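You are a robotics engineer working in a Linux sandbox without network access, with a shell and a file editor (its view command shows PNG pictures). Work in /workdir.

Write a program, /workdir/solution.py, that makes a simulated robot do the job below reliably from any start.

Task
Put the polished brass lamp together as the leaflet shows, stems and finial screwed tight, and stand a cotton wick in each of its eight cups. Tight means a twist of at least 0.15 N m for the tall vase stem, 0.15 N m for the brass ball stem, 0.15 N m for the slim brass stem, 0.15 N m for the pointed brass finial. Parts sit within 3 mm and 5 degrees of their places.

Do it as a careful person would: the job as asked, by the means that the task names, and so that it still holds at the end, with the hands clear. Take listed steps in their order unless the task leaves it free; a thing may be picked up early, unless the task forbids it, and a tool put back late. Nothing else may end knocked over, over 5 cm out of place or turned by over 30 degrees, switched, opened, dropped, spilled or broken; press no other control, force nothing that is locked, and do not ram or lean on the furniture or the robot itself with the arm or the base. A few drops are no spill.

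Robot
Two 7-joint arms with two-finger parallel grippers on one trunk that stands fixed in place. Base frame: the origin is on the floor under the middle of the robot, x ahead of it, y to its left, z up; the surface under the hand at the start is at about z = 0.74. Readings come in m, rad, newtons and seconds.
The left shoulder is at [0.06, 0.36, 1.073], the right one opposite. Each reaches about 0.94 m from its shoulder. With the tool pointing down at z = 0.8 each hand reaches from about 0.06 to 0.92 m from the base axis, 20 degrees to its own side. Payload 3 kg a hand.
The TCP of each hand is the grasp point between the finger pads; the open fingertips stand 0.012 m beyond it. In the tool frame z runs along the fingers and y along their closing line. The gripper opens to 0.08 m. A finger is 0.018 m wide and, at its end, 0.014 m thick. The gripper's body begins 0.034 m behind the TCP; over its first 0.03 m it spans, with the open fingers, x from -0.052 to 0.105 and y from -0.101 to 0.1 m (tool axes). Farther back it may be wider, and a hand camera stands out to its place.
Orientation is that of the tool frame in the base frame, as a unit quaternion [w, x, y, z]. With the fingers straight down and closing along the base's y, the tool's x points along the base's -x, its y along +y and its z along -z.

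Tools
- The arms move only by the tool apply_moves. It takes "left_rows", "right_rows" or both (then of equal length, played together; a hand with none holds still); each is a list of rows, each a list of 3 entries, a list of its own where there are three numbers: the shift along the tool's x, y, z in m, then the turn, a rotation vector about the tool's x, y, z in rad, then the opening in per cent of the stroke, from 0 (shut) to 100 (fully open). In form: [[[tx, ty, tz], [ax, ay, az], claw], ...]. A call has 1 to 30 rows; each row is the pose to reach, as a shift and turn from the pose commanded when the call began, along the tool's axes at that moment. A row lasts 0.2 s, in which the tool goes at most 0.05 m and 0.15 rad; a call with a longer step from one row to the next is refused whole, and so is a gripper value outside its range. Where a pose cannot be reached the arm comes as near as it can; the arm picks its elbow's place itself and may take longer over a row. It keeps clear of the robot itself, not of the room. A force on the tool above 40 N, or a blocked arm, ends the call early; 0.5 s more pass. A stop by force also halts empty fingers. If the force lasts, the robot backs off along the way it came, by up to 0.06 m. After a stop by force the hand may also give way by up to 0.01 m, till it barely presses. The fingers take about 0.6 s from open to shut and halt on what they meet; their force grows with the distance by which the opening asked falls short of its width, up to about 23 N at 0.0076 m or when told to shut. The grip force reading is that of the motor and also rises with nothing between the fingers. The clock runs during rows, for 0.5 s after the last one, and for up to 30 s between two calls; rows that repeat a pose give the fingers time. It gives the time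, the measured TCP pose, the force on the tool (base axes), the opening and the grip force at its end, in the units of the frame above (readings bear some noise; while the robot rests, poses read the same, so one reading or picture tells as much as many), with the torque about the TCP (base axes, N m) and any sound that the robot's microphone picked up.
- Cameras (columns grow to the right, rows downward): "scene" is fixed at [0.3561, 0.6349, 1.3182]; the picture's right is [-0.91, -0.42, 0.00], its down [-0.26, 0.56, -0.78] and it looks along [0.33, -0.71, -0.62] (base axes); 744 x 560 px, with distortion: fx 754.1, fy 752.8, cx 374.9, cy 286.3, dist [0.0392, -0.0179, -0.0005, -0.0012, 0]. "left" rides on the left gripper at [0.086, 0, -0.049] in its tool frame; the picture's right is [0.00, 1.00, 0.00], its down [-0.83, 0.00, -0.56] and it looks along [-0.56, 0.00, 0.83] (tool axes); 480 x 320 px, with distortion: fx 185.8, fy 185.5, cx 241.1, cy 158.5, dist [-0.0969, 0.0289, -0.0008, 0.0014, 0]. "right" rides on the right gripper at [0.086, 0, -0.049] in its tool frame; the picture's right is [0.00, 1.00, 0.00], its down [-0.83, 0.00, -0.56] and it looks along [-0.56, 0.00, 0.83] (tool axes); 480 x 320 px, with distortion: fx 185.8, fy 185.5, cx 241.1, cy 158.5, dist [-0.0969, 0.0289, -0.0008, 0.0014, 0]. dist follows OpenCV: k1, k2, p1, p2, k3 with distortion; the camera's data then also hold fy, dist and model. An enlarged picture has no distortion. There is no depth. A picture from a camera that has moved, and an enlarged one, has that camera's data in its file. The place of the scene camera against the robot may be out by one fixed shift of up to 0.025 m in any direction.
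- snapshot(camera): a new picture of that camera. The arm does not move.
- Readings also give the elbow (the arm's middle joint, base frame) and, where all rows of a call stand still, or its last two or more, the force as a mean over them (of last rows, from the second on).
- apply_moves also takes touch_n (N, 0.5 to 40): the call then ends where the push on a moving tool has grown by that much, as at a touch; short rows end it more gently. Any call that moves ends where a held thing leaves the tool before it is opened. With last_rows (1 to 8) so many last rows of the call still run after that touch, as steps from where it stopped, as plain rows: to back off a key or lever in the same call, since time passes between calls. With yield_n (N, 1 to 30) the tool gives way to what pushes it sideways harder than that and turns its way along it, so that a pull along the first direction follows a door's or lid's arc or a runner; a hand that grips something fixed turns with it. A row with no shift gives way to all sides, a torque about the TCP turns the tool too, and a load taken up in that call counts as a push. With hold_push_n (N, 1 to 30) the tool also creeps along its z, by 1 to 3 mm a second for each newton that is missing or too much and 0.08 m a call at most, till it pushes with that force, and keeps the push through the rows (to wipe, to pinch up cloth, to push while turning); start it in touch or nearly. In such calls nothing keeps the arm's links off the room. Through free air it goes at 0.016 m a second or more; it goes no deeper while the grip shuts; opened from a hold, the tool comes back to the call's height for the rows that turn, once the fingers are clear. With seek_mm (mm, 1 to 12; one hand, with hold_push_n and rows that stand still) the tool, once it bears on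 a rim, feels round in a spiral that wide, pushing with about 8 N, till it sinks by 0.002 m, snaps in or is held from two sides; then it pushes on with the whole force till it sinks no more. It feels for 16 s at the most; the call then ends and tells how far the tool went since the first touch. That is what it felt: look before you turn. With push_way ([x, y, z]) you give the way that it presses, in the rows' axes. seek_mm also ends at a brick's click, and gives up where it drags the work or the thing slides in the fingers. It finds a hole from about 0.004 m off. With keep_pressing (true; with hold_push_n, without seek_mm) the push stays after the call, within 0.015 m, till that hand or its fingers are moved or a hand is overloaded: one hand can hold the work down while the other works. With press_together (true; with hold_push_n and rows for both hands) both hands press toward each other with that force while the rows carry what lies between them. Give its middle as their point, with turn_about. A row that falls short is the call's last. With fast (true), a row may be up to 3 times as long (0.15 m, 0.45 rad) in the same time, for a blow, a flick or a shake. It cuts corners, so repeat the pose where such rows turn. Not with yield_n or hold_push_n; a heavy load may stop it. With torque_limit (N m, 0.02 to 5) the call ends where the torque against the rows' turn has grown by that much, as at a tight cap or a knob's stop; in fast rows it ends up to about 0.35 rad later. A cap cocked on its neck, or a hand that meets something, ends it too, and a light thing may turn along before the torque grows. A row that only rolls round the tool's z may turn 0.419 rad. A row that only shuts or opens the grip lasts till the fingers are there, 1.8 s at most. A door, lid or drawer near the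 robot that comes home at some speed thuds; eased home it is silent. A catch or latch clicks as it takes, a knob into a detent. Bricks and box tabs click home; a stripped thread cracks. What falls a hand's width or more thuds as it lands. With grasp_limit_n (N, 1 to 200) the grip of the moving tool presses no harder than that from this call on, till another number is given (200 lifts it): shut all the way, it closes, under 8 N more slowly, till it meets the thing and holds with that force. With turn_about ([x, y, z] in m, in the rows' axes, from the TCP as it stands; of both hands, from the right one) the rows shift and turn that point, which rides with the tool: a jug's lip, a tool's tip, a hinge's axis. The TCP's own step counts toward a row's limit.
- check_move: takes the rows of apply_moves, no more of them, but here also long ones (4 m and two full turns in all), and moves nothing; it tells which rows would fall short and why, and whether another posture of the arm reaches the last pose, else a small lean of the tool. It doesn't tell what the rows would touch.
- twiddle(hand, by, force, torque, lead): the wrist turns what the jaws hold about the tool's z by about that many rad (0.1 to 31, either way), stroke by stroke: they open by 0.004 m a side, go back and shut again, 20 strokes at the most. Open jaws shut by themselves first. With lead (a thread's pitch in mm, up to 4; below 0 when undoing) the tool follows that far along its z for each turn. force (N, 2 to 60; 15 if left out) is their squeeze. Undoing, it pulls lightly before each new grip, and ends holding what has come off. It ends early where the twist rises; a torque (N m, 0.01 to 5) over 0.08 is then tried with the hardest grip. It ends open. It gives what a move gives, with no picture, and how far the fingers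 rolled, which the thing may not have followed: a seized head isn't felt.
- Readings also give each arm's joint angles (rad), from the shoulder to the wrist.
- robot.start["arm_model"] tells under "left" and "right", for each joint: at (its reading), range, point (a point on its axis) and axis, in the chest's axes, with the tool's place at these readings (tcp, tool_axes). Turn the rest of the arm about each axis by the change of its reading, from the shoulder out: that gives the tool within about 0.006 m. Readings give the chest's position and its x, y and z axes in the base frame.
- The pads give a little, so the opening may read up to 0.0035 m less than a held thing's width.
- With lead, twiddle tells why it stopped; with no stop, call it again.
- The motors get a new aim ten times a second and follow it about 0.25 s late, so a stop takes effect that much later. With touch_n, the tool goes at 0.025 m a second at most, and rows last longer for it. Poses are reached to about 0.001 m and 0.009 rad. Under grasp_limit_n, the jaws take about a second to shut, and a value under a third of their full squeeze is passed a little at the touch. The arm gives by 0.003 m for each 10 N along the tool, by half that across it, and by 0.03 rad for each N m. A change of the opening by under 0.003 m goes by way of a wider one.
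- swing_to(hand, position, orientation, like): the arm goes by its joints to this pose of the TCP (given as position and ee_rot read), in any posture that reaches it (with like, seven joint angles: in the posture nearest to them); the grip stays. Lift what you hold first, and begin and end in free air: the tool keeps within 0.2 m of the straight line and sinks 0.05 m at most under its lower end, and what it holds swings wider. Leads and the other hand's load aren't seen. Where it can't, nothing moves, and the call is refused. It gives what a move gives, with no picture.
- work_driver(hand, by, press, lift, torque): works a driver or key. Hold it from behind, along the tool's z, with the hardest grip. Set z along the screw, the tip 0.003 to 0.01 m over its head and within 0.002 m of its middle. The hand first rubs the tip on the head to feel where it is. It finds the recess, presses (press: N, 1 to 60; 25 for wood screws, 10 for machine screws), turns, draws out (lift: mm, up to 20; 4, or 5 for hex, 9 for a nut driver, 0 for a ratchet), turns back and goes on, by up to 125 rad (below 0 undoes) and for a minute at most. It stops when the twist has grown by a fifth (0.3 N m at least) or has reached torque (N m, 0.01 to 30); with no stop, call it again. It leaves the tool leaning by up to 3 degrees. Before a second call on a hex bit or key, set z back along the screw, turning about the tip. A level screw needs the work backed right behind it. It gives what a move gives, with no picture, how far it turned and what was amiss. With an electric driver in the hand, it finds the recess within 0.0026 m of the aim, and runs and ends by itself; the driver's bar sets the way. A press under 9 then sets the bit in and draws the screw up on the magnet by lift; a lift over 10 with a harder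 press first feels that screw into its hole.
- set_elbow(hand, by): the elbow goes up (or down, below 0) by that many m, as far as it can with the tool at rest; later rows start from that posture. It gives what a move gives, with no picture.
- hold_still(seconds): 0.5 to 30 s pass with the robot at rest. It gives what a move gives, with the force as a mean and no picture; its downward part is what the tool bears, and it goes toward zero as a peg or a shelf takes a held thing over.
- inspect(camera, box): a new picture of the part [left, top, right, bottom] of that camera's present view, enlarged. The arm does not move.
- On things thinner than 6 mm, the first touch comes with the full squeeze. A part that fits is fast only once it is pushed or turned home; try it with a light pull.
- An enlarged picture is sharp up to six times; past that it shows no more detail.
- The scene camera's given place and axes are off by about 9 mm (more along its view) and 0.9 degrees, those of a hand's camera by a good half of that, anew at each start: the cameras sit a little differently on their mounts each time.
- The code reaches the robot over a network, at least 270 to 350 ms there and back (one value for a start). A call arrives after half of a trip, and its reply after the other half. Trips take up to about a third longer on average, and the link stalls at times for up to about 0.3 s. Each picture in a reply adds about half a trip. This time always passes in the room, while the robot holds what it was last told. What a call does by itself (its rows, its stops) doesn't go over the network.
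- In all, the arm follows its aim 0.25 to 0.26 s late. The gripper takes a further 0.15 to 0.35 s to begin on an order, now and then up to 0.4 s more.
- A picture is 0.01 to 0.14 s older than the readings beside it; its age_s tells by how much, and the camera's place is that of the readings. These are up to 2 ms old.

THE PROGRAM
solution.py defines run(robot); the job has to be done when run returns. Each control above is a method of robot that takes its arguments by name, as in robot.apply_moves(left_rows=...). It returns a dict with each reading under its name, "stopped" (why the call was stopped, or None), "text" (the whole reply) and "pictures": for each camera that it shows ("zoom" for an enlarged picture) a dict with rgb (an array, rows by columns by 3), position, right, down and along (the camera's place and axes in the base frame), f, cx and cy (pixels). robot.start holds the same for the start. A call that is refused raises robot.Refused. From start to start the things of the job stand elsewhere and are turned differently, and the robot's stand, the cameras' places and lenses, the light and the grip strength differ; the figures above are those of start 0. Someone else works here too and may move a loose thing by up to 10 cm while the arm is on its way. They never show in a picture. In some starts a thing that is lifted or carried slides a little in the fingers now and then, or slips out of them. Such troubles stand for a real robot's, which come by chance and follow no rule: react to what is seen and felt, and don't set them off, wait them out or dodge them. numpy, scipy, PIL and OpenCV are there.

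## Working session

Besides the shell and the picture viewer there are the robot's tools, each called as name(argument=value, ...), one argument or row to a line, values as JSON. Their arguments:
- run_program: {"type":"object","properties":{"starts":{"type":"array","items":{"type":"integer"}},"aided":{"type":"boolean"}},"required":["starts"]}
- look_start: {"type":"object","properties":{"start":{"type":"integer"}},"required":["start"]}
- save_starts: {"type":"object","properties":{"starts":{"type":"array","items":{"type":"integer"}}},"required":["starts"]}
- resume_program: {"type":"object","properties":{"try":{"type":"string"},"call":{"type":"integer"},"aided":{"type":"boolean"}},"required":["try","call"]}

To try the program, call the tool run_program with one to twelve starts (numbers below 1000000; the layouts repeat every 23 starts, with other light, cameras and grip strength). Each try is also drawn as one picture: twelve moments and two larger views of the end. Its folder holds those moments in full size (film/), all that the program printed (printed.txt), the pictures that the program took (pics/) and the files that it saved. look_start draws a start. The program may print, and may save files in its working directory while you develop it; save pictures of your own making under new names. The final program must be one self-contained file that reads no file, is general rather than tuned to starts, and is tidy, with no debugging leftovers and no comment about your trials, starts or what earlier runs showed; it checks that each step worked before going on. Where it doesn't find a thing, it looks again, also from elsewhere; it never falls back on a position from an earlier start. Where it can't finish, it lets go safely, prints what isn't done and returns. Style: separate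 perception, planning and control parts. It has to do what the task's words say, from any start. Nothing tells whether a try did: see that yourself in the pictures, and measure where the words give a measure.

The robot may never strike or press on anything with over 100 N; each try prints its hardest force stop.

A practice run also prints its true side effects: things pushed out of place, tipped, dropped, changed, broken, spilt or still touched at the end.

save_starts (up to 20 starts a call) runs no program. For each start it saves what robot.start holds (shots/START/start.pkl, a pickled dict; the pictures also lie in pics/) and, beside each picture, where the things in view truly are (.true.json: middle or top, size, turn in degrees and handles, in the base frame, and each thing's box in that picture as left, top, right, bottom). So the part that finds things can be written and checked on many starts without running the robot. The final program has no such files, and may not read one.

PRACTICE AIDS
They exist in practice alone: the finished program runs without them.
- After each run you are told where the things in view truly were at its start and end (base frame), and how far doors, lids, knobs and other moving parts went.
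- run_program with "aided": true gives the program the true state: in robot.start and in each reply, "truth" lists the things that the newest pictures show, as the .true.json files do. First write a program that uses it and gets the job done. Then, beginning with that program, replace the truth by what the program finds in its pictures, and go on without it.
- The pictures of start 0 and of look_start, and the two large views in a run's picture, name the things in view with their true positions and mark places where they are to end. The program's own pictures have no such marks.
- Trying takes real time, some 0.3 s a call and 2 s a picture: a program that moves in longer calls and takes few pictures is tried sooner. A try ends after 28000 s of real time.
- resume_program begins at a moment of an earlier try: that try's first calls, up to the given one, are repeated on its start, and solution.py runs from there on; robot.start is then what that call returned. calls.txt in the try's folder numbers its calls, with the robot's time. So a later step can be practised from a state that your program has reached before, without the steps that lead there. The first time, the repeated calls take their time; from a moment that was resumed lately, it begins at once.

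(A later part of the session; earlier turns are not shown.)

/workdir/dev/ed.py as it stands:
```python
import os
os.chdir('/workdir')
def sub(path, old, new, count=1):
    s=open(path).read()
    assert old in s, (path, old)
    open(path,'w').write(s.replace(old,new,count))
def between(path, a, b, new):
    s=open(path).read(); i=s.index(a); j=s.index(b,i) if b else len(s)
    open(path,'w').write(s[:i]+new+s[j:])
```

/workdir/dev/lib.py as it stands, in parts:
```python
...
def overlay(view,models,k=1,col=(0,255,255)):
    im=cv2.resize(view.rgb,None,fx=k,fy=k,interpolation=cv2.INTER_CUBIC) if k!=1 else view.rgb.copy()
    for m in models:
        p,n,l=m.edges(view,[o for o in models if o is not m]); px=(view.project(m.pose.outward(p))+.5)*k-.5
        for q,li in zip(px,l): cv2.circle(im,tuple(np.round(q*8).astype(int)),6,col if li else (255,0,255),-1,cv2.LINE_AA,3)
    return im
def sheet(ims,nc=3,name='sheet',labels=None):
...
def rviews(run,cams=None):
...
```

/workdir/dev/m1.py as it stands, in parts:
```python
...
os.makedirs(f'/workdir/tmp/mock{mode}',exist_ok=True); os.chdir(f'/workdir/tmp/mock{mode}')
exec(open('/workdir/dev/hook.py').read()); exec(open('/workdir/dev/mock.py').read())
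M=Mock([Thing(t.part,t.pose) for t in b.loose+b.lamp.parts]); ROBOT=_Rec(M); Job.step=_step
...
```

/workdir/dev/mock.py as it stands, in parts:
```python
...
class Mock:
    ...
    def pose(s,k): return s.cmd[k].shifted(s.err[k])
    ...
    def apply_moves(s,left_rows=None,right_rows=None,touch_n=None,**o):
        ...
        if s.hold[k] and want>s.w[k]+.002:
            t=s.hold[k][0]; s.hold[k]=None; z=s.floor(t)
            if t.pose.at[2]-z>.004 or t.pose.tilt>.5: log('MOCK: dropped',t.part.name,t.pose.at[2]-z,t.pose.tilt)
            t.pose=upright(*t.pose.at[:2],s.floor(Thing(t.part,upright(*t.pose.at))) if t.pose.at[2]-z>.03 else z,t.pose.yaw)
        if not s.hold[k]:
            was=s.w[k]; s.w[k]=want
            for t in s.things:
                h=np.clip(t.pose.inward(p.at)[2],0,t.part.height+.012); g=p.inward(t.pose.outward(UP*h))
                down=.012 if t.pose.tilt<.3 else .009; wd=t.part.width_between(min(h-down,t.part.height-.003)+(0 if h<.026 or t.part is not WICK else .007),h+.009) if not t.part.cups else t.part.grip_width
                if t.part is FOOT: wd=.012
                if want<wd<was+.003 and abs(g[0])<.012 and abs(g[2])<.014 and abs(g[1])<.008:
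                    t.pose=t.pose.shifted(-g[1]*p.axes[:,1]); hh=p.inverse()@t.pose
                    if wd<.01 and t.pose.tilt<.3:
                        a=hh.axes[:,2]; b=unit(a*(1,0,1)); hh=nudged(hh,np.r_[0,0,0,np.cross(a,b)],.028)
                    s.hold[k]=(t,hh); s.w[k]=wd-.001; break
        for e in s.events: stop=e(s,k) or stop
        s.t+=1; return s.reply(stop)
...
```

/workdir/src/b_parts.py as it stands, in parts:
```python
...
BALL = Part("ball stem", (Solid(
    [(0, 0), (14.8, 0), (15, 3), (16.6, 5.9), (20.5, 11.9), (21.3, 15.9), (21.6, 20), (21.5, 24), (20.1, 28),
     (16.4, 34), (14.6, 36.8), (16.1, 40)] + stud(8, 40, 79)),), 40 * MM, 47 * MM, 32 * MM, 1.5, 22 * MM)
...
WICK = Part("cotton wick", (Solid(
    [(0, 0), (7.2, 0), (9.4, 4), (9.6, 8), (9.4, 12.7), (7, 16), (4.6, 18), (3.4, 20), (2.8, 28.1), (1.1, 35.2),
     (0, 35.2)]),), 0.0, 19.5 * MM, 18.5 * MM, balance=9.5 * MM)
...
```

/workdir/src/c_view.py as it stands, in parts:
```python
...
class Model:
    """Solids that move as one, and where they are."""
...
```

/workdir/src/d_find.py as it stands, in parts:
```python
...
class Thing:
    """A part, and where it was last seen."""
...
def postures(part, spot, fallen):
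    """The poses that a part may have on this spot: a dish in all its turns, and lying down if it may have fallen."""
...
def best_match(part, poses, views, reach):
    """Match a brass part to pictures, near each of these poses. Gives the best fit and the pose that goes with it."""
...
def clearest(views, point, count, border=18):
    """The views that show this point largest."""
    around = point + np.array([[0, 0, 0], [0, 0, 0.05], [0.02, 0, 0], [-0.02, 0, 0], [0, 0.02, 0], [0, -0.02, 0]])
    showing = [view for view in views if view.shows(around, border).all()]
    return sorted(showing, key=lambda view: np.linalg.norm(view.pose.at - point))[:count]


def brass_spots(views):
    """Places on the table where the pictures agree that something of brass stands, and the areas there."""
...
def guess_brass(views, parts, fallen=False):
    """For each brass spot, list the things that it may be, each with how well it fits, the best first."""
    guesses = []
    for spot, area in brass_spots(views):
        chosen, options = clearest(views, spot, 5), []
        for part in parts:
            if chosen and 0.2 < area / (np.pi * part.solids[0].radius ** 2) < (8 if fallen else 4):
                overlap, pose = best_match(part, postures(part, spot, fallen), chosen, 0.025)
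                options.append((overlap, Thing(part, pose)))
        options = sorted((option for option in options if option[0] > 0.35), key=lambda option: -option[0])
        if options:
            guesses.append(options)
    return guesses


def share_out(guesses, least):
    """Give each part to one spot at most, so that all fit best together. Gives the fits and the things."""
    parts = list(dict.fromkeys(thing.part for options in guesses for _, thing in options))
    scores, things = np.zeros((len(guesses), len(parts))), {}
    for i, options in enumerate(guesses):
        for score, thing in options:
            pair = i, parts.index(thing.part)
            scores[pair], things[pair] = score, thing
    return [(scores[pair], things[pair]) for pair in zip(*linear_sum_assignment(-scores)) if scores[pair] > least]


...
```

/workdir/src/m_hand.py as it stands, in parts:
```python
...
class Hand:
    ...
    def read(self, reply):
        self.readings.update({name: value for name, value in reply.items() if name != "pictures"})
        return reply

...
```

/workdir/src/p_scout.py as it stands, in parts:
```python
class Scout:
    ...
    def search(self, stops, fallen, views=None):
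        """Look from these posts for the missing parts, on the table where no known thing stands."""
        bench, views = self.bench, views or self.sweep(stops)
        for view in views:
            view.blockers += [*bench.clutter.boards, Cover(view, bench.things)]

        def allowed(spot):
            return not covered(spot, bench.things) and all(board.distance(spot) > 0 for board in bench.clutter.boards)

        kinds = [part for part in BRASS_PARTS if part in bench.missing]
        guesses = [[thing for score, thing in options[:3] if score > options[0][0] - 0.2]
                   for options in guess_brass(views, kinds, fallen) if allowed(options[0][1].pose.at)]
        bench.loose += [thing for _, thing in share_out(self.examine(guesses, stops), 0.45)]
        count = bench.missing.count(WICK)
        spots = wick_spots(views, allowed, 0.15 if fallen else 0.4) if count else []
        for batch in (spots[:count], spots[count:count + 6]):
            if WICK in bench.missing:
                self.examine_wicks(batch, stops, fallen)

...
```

```bash
cd /workdir && (timeout 560 python dev/m1.py 6 drop > tmp/o1.txt 2>&1 & timeout 560 python dev/m1.py 6 move > tmp/o2.txt 2>&1; wait; cat tmp/o1.txt tmp/o2.txt; for m in drop move; do echo == $m; grep -E "MOCK|TROUBLE|SHIFT|PART|REFUSED" tmp/mock$m/log.txt | cut -c1-170; done)
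```

```text
Traceback (most recent call last):
  File "/workdir/dev/m1.py", line 25, in <module>
    try: job.build()
         ~~~~~~~~~^^
  File "/workdir/src/s_job.py", line 216, in build
    while self.step():
          ~~~~~~~~~^^
  File "/workdir/src/s_job.py", line 185, in step
    self.vet(min(unvetted, key=lambda thing: apart(thing.pose.at, self.site)))
    ~~~~~~~~^^^^^^^^^^^^^^^^^^^^^^^^^^^^^^^^^^^^^^^^^^^^^^^^^^^^^^^^^^^^^^^^^^
  File "/workdir/src/s_job.py", line 85, in vet
    if self.bench.handy(thing, self.planned_lamp) or self.tries[thing] >= 3 or not self.relocate(thing, False):
                                                                                   ~~~~~~~~~~~~~^^^^^^^^^^^^^^
  File "/workdir/src/s_job.py", line 79, in relocate
    self.shift(moved, *plan)
    ~~~~~~~~~~^^^^^^^^^^^^^^
  File "/workdir/src/s_job.py", line 49, in shift
    worker.take(thing, grasp)
    ~~~~~~~~~~~^^^^^^^^^^^^^^
  File "/workdir/src/r_work.py", line 58, in take
    hand.enter(grasp.pose, UP * grasp.lift, self.bench.space())
    ~~~~~~~~~~^^^^^^^^^^^^^^^^^^^^^^^^^^^^^^^^^^^^^^^^^^^^^^^^^
  File "/workdir/src/m_hand.py", line 145, in enter
    self.travel(task.shifted(offset), space, pace)
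    ~~~~~~~~~~~^^^^^^^^^^^^^^^^^^^^^^^^^^^^^^^^^^^
  File "/workdir/src/m_hand.py", line 137, in travel
    self.move(*space.route(self.arm, self.aim, goal, max(self.opening, self.width), load), pace=pace)
    ~~~~~~~~~^^^^^^^^^^^^^^^^^^^^^^^^^^^^^^^^^^^^^^^^^^^^^^^^^^^^^^^^^^^^^^^^^^^^^^^^^^^^^^^^^^^^^^^^
  File "/workdir/src/m_hand.py", line 128, in move
    stopped = self.play(poses)
  File "/workdir/src/m_hand.py", line 104, in play
    reply = self.read(self.robot.apply_moves(**{f"{self.side}_rows": rows}, **options))
                      ~~~~~~~~~~~~~~~~~~~~~~^^^^^^^^^^^^^^^^^^^^^^^^^^^^^^^^^^^^^^^^^^
  File "<string>", line 26, in call
  File "<string>", line 52, in apply_moves
  File "/workdir/src/b_parts.py", line 119, in width_between
    return 2 * (np.flatnonzero(core.any(0)).max() + 1) * Solid.CELL
                ~~~~~~~~~~~~~~~~~~~~~~~~~~~~~~~^^
ValueError: zero-size array to reduction operation maximum which has no identity
Traceback (most recent call last):
  File "/workdir/dev/m1.py", line 25, in <module>
    try: job.build()
         ~~~~~~~~~^^
  File "/workdir/src/s_job.py", line 216, in build
    while self.step():
          ~~~~~~~~~^^
  File "/workdir/src/s_job.py", line 185, in step
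    self.vet(min(unvetted, key=lambda thing: apart(thing.pose.at, self.site)))
    ~~~~~~~~^^^^^^^^^^^^^^^^^^^^^^^^^^^^^^^^^^^^^^^^^^^^^^^^^^^^^^^^^^^^^^^^^^
  File "/workdir/src/s_job.py", line 85, in vet
    if self.bench.handy(thing, self.planned_lamp) or self.tries[thing] >= 3 or not self.relocate(thing, False):
                                                                                   ~~~~~~~~~~~~~^^^^^^^^^^^^^^
  File "/workdir/src/s_job.py", line 79, in relocate
    self.shift(moved, *plan)
    ~~~~~~~~~~^^^^^^^^^^^^^^
  File "/workdir/src/s_job.py", line 49, in shift
    worker.take(thing, grasp)
    ~~~~~~~~~~~^^^^^^^^^^^^^^
  File "/workdir/src/r_work.py", line 58, in take
    hand.enter(grasp.pose, UP * grasp.lift, self.bench.space())
    ~~~~~~~~~~^^^^^^^^^^^^^^^^^^^^^^^^^^^^^^^^^^^^^^^^^^^^^^^^^
  File "/workdir/src/m_hand.py", line 145, in enter
    self.travel(task.shifted(offset), space, pace)
    ~~~~~~~~~~~^^^^^^^^^^^^^^^^^^^^^^^^^^^^^^^^^^^
  File "/workdir/src/m_hand.py", line 137, in travel
    self.move(*space.route(self.arm, self.aim, goal, max(self.opening, self.width), load), pace=pace)
    ~~~~~~~~~^^^^^^^^^^^^^^^^^^^^^^^^^^^^^^^^^^^^^^^^^^^^^^^^^^^^^^^^^^^^^^^^^^^^^^^^^^^^^^^^^^^^^^^^
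  File "/workdir/src/m_hand.py", line 128, in move
    stopped = self.play(poses)
  File "/workdir/src/m_hand.py", line 104, in play
    reply = self.read(self.robot.apply_moves(**{f"{self.side}_rows": rows}, **options))
                      ~~~~~~~~~~~~~~~~~~~~~~^^^^^^^^^^^^^^^^^^^^^^^^^^^^^^^^^^^^^^^^^^
  File "<string>", line 26, in call
  File "<string>", line 52, in apply_moves
  File "/workdir/src/b_parts.py", line 119, in width_between
    return 2 * (np.flatnonzero(core.any(0)).max() + 1) * Solid.CELL
                ~~~~~~~~~~~~~~~~~~~~~~~~~~~~~~~^^
ValueError: zero-size array to reduction operation maximum which has no identity
== drop
> SHIFT cotton_wick[740.1 -88.6 744. ] right 0 0.0185 0.4368 [ 620. -250.  740.]
== move
> SHIFT cotton_wick[740.1 -88.6 744. ] right 0 0.0185 0.4368 [ 620. -250.  740.]
```

```bash
cd /workdir && python - <<'EOF'
exec(open('/workdir/dev/ed.py').read())
sub('dev/mock.py',"min(h-down,t.part.height-.003)+(0 if h<.026 or t.part is not WICK else .007)","min(h-down+(0 if h<.026 or t.part is not WICK else .007),t.part.height-.003)")
EOF
(timeout 560 python dev/m1.py 6 drop > tmp/o1.txt 2>&1 & timeout 560 python dev/m1.py 6 move > tmp/o2.txt 2>&1; wait; tail -n 12 tmp/o1.txt tmp/o2.txt; for m in drop move; do echo == $m; grep -E "MOCK|TROUBLE|SHIFT|PART|REFUSED" tmp/mock$m/log.txt | cut -c1-170; done)
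```

```text
==> tmp/o1.txt <==
HOPELESS the ball stem was not found
done 794.4000000000287 340 ['the ball stem is not on the lamp', 'the five-cup dish is not on the lamp', 'the slim stem is not on the lamp', 'the three-cup dish is not on the lamp', 'the finial is not on the lamp', '8 of the cups have no wick']

==> tmp/o2.txt <==
done 1587.200000000106 570 []
== drop
> SHIFT cotton_wick[740.1 -88.6 744. ] right 0 0.0185 0.4368 [ 620. -250.  740.]
MOCK: drop cotton wick [ 0.7195 -0.0882  0.75  ]
> TROUBLE Lost the cotton wick has slipped out of the fingers
> SHIFT cotton_wick[719.4 -88.4 750.7] right -1.25 0.019 3.643 [ 620. -250.  740.]
> SHIFT cotton_wick[759.7   8.6 744. ] left 0.2 0.0185 1.107 [590. 190. 740.]
> PART bell_collar[492.6  91.9 740. ] left 0.606
> PART tall_vase_stem[431.2 -95.4 740. ] left 0.3878
MOCK: drop tall vase stem [ 0.4576 -0.0887  0.7596]
> TROUBLE Lost the tall vase stem has slipped out of the fingers
> SHIFT tall_vase_stem[457.  -88.7 763.1] left 0.8 0.0355 2.174 [ 410. -100.  740.]
> PART tall_vase_stem[ 409.9 -101.3  740. ] left 0.388
> PART flat_ring[ 477.9 -182.1  740. ] right 0.4102
MOCK: drop flat ring [ 0.4574 -0.194   0.74  ]
> TROUBLE Lost the flat ring has slipped out of the fingers
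> PART flat_ring[ 457.4 -194.   740. ] right 0.4547
> PART ball_stem[ 596.2 -144.3  740. ] right 0.3946
MOCK: drop ball stem [ 0.5869 -0.1493  0.7627]
> TROUBLE Lost the ball stem has slipped out of the fingers
== move
> SHIFT cotton_wick[740.1 -88.6 744. ] right 0 0.0185 0.4368 [ 620. -250.  740.]
MOCK: moved cotton wick [ 0.6534 -0.1128  0.744 ]
> TROUBLE Lost the cotton wick is not where it was
> SHIFT cotton_wick[ 653.4 -112.8  744. ] right 0 0.0185 0.9 [ 620. -250.  740.]
> SHIFT cotton_wick[759.7   8.6 744. ] left 0.2 0.0185 1.107 [590. 190. 740.]
> PART bell_collar[492.6  91.9 740. ] left 0.606
MOCK: moved bell collar [0.4034 0.1033 0.74  ]
> TROUBLE Lost the bell collar is not where it was
> PART bell_collar[403.4 103.3 740. ] right 0.3738
> PART tall_vase_stem[431.2 -95.4 740. ] left 0.3877
> PART flat_ring[ 477.9 -182.1  740. ] right 0.4099
> PART ball_stem[ 596.2 -144.3  740. ] right 0.3944
> PART five-cup_dish[696.8 259.6 740. ] left 0.4066
MOCK: moved five-cup dish [0.6284 0.3181 0.74  ]
> TROUBLE Lost the five-cup dish is not where it was
> PART five-cup_dish[628.4 318.  740. ] left 0.3848
> PART slim_stem[563.7 117.4 740. ] left 0.7073
> PART three-cup_dish[387.7 300.4 740. ] left 0.5892
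> PART finial[518.9 220.1 740. ] left 0.3588
```

```bash
cd /workdir && awk '/MOCK: drop ball/,0' tmp/mockdrop/log.txt | grep -v apply | grep -v snapshot| cut -c1-170 | head -20; cat > dev/q3.py <<'EOF'
exec(open('/workdir/dev/lib.py').read())
os.system('rm -rf runs/mock; cp -r tmp/mockdrop runs/mock')
V,_=rviews('mock'); n0=int(sys.argv[1])
V=[v for v in V if v.n>n0]
W=[v for v in V if v.focal[0]<190][:8]
print([ (s.round(3),round(a*1e4,1)) for s,a in brass_spots(W)])
for o in guess_brass(W,[BALL],True): print([(round(s,2),t.pose.at,round(t.pose.tilt,2)) for s,t in o])
Z=[v for v in V if v.focal[0]>190][:6]
sheet([v.rgb for v in Z],3,labels=[v.n for v in Z])
EOF
python dev/q3.py $(awk '/MOCK: drop ball/{getline; print substr($1,2)}' tmp/mockdrop/log.txt)
```

```text
MOCK: drop ball stem [ 0.5869 -0.1493  0.7627]
> TROUBLE Lost the ball stem has slipped out of the fingers
#225 inspect
> confirm ball_stem[ 596.2 -145.3  740. ] P[ 581.4 -130.2  740. ][ 0.  0. -0.] 0.2566
#227 inspect
> confirm ball_stem[ 596.2 -145.3  740. ] P[ 582.6 -130.2  740. ][ 0.  0. -0.] 0.3441
#247 inspect
#287 inspect
#339 inspect
[(array([0.394, 0.293, 0.74 ]), np.float64(30.7)), (array([0.521, 0.225, 0.74 ]), np.float64(9.8)), (array([ 0.616, -0.028,  0.74 ]), np.float64(146.7)), (array([0.565, 0.119, 0.74 ]), np.float64(8.5)), (array([ 0.583, -0.128,  0.74 ]), np.float64(15.7)), (array([0.705, 0.27 , 0.74 ]), np.float64(122.1))]
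[(np.float64(0.62), array([0.5187, 0.2194, 0.74  ]), np.float64(0.0))]
[(np.float64(0.73), array([0.5748, 0.1355, 0.74  ]), np.float64(0.0))]
[(np.float64(0.79), array([ 0.5814, -0.13  ,  0.74  ]), np.float64(0.0))]
```

```bash
cd /workdir && cat >> dev/q3.py <<'EOF'
spot=np.array([.583,-.128,.74]); ch=clearest(W,spot,5)
R=[best_match(BALL,[p],ch,.025) for p in postures(BALL,spot,True)]
print([round(r[0],2) for r in R])
sheet([overlay(v,[Model(BALL.solids,max(R[1:],key=lambda r:r[0])[1])],1) for v in ch+Z[:3]],3)
EOF
python dev/q3.py 223 | tail -1
```

```text
[np.float64(0.79), np.float64(0.73), np.float64(0.72), np.float64(0.72), np.float64(0.73), np.float64(0.73), np.float64(0.77), np.float64(0.72), np.float64(0.7), np.float64(0.69), np.float64(0.67), np.float64(0.69), np.float64(0.72), np.float64(0.74), np.float64(0.76), np.float64(0.75), np.float64(0.74)]
```

View /workdir/tmp/sheet.png

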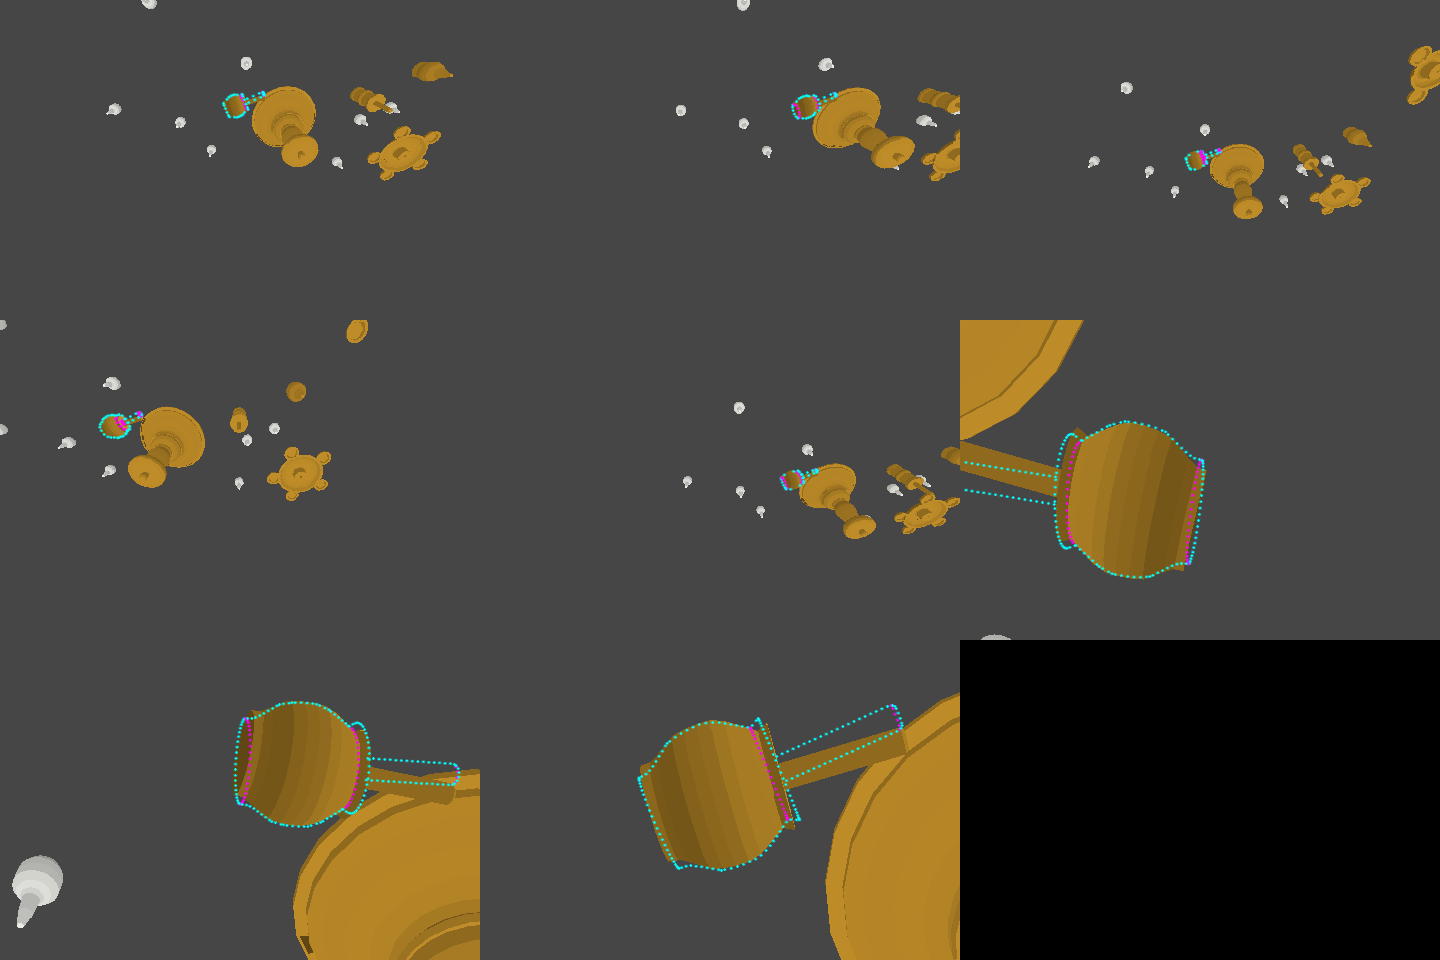

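```bash
cd /workdir && python - <<'EOF'
exec(open('/workdir/dev/ed.py').read())
sub('src/d_find.py','''                overlap, pose = best_match(part, postures(part, spot, fallen), chosen, 0.025)
                options.append((overlap, Thing(part, pose)))
''','''                poses = postures(part, spot, fallen)
                matches = [best_match(part, group, chosen, 0.025) for group in ([poses] if part.cups else zip(poses))]
                options += [(overlap, Thing(part, pose)) for overlap, pose in matches]
''')
sub('src/d_find.py','''        for score, thing in options:
            pair''','''        for score, thing in sorted(options, key=lambda option: option[0]):
            pair''')
sub('src/p_scout.py',"in options[:3] if score","in options[:20 if fallen else 3] if score")
EOF
(timeout 570 python dev/m1.py 6 drop > tmp/o1.txt 2>&1 & timeout 570 python dev/m1.py 0 > tmp/o2.txt 2>&1; wait; tail -n 12 tmp/o1.txt tmp/o2.txt; for m in drop ""; do echo == $m; grep -E "MOCK|TROUBLE|SHIFT|PART|REFUSED" tmp/mock$m/log.txt | cut -c1-170; done)
```

```text
==> tmp/o1.txt <==
HOPELESS the ball stem can't be got at
done 633.8000000000081 248 ['the ball stem is not on the lamp', 'the five-cup dish is not on the lamp', 'the slim stem is not on the lamp', 'the three-cup dish is not on the lamp', 'the finial is not on the lamp', '8 of the cups have no wick']

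==> tmp/o2.txt <==
done 1485.8000000000911 536 []
== drop
> SHIFT cotton_wick[740.1 -88.6 744. ] right 0 0.0185 0.4368 [ 620. -250.  740.]
MOCK: drop cotton wick [ 0.7195 -0.0882  0.75  ]
> TROUBLE Lost the cotton wick has slipped out of the fingers
> SHIFT cotton_wick[719.4 -88.4 750.7] right -1.25 0.019 3.643 [ 620. -250.  740.]
> SHIFT cotton_wick[759.7   8.6 744. ] left 0.2 0.0185 1.107 [590. 190. 740.]
> PART bell_collar[492.6  91.9 740. ] left 0.606
> PART tall_vase_stem[431.2 -95.4 740. ] left 0.3878
MOCK: drop tall vase stem [ 0.4576 -0.0887  0.7596]
> TROUBLE Lost the tall vase stem has slipped out of the fingers
> SHIFT tall_vase_stem[457.  -88.7 763.1] left 0.8 0.0355 2.174 [ 410. -100.  740.]
> PART tall_vase_stem[ 409.9 -101.3  740. ] left 0.388
> PART flat_ring[ 477.9 -182.1  740. ] right 0.4102
MOCK: drop flat ring [ 0.4574 -0.194   0.74  ]
> TROUBLE Lost the flat ring has slipped out of the fingers
> PART flat_ring[ 457.4 -194.   740. ] right 0.4547
> PART ball_stem[ 596.2 -144.3  740. ] right 0.3946
MOCK: drop ball stem [ 0.5869 -0.1493  0.7627]
> TROUBLE Lost the ball stem has slipped out of the fingers
==
> SHIFT cotton_wick[572.5  18.5 744. ] right 0 0.0185 0.8239 [450.  90. 740.]
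> SHIFT finial[522.1   3.3 740. ] left 0 0.03 0.381 [420.  20. 740.]
> SHIFT bell_collar[826.1 -11.2 740. ] right -0.6 0.056 2.058 [ 660. -280.  740.]
> TROUBLE NoWay the right arm finds no free way
> SHIFT cotton_wick[ 826.1 -105.4  740. ] right 0.2 0.0185 1.168 [ 590. -260.  740.]
> SHIFT lamp_foot[703.1 -45.2 740. ] left 0 0.012 0.4436 [640. -20. 740.]
> PART bell_collar[ 660.  -280.1  740. ] right 0.5118
> PART tall_vase_stem[598.2  82.  740. ] left 0.398
> PART flat_ring[ 486.  -162.9  740. ] right 0.4183
> PART ball_stem[443.7 -50.2 740. ] left 0.3856
> PART five-cup_dish[769.8 132.9 740. ] left 0.4718
> PART slim_stem[544.1 308.2 740. ] left 0.3639
> PART three-cup_dish[554.8 206.7 740. ] left 0.384
> PART finial[420.1  19.9 740. ] left 0.3661
```

```bash
cd /workdir && ls && wc -l src/* && cat dev/build.sh && cat dev/hook.py
```

```text
__pycache__
dev
pics
runs
shots
solution.py
src
start0
tmp
    85 src/a_head.py
   180 src/b_parts.py
   251 src/c_view.py
   314 src/d_find.py
    40 src/e_calib.py
   176 src/f_stereo.py
   136 src/h_arm.py
   156 src/i_space.py
   424 src/j_plan.py
   215 src/m_hand.py
   178 src/p_scout.py
   253 src/r_work.py
   255 src/s_job.py
  2663 total
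#!/bin/bash
# build.sh [extra dev files]: dev build with the recorder; build.sh final: the clean file
cd /workdir
if [ "$1" = final ]; then cat src/*.py > solution.py; else cat src/*.py "$@" dev/hook.py > solution.py; fi
python -m py_compile solution.py && wc -l solution.py

# ---- dev hook ----
import pickle as _pk, time as _tm, traceback as _tb, os as _os, io as _io, zlib as _zl
_LOG=open('log.txt','w'); _REC=open('rec.pkl','wb')
def log(*a):
    print(*a,file=_LOG); _LOG.flush()
def _fmt(a):
    if isinstance(a,Thing): return a.part.name.replace(' ','_')+str((a.pose.at*1000).round(1))
    if isinstance(a,Pose): return 'P'+str((a.at*1000).round(1))+str(np.degrees(Rotation.from_matrix(a.axes if a.axes[2,2]>0 else FINGERS_DOWN@a.axes).as_rotvec()).round(1))
    if isinstance(a,np.ndarray): return str((a*1000).round(2))
    if isinstance(a,float): return '%.4g'%a
    return str(a)
def note(*a): log('>',*map(_fmt,a))
np.set_printoptions(suppress=True)
def _pack(r):
    r=dict(r)
    if r.get('pictures'): r['pictures']={k:dict(p,rgb=cv2.imencode('.png',p['rgb'],[cv2.IMWRITE_PNG_COMPRESSION,1])[1]) for k,p in r['pictures'].items()}
    return r
class _Rec:
    def __init__(s,robot):
        s._r=robot; s.start=robot.start; s.Refused=robot.Refused; s.n=0; s.truth=robot.start.get('truth'); s.tag=''
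        _pk.dump(('start',{},_pack(robot.start),''),_REC)
    def __getattr__(s,name):
        def call(**kw):
            s.n+=1
            try: r=getattr(s._r,name)(**kw)
            except s.Refused as e:
                log(s.n,name,'REFUSED',e); _pk.dump((name,kw,str(e),s.tag),_REC); _REC.flush(); raise
            _pk.dump((name,kw,_pack(r),s.tag),_REC); _REC.flush()
            if r.get('truth'): s.truth=r['truth']
            side=kw.get('hand') or ('left' if 'left_rows' in kw else 'right')
            o={k:v for k,v in kw.items() if not k.endswith('rows')}
            if 'time' in r and name not in('snapshot','inspect'):
                g=lambda k:r[side+'_'+k]
                ex=[l for l in r['text'].split('\n') if not l.startswith(('time','left_','right_','chest','truth')) and 'joints allow' not in l]
                log(f"#{s.n} {r['time']:.0f}s {name[:5]} {side[0]} n{len(kw.get(side+'_rows',[]))}",g('position'),'F',g('ft_force'),'w',g('grip_width'),g('grip_force'),o or '',[e[:110] for e in ex] or '')
            else: log(f"#{s.n} {name}")
            return r
        return call
class _Saver(_pk.Pickler):
    def persistent_id(s,o):
        if isinstance(o,type) and globals().get(o.__name__) is o and o.__module__==__name__: return ('class',o.__name__)
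        if isinstance(o,Part): return ('part',o.name)
        if isinstance(o,Arm): return ('arm',o.side)
        if isinstance(o,_Rec): return ('robot',0)
        if isinstance(o,View): return ('none',0)
class _Loader(_pk.Unpickler):
    def persistent_load(s,p):
        k,n=p
        return {'class':lambda:globals()[n],'part':lambda:next(q for q in (*BRASS_PARTS,WICK) if q.name==n),'arm':lambda:ARMS[n],'robot':lambda:globals().get('ROBOT'),'none':lambda:None}[k]()
def _load(path): return _Loader(_io.BytesIO(_zl.decompress(open(path,'rb').read()))).load()
_step=Job.step; _SAVED=[-1]
def _saving_step(job):
    if ROBOT.n!=_SAVED[0]:
        _SAVED[0]=ROBOT.n; b=_io.BytesIO(); c=job.bench.clutter; f=c.field; c.field=None
        _Saver(b).dump(job); c.field=f; open(f'ck{ROBOT.n}.z','wb').write(_zl.compress(b.getvalue(),1))
        log('== checkpoint',ROBOT.n,'cpu %.0f'%_tm.process_time())
    return _step(job)
Job.step=_saving_step
def _restore(path):
    job=_load(path); c=job.bench.clutter; c.__init__(c.heights,c.open_table==0,c.boards); return job
_run=run
def run(robot):
    global ROBOT
    ROBOT=_Rec(robot); t=_tm.process_time()
    log('can read workdir',_os.path.exists('/workdir/NOTES.md'),_os.getcwd())
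    try:
        if globals().get('RESUME'):
            ROBOT.n=int(RESUME.split('/ck')[-1][:-2]); j=_restore(RESUME); globals().get('TWEAK',lambda j:0)(j); j.build(); j.stand_clear(); print(j.undone())
        else: _run(ROBOT)
    except Exception:
        log(_tb.format_exc()); print('CRASH',_tb.format_exc()[-200:])
    log('cpu',_tm.process_time()-t)
```

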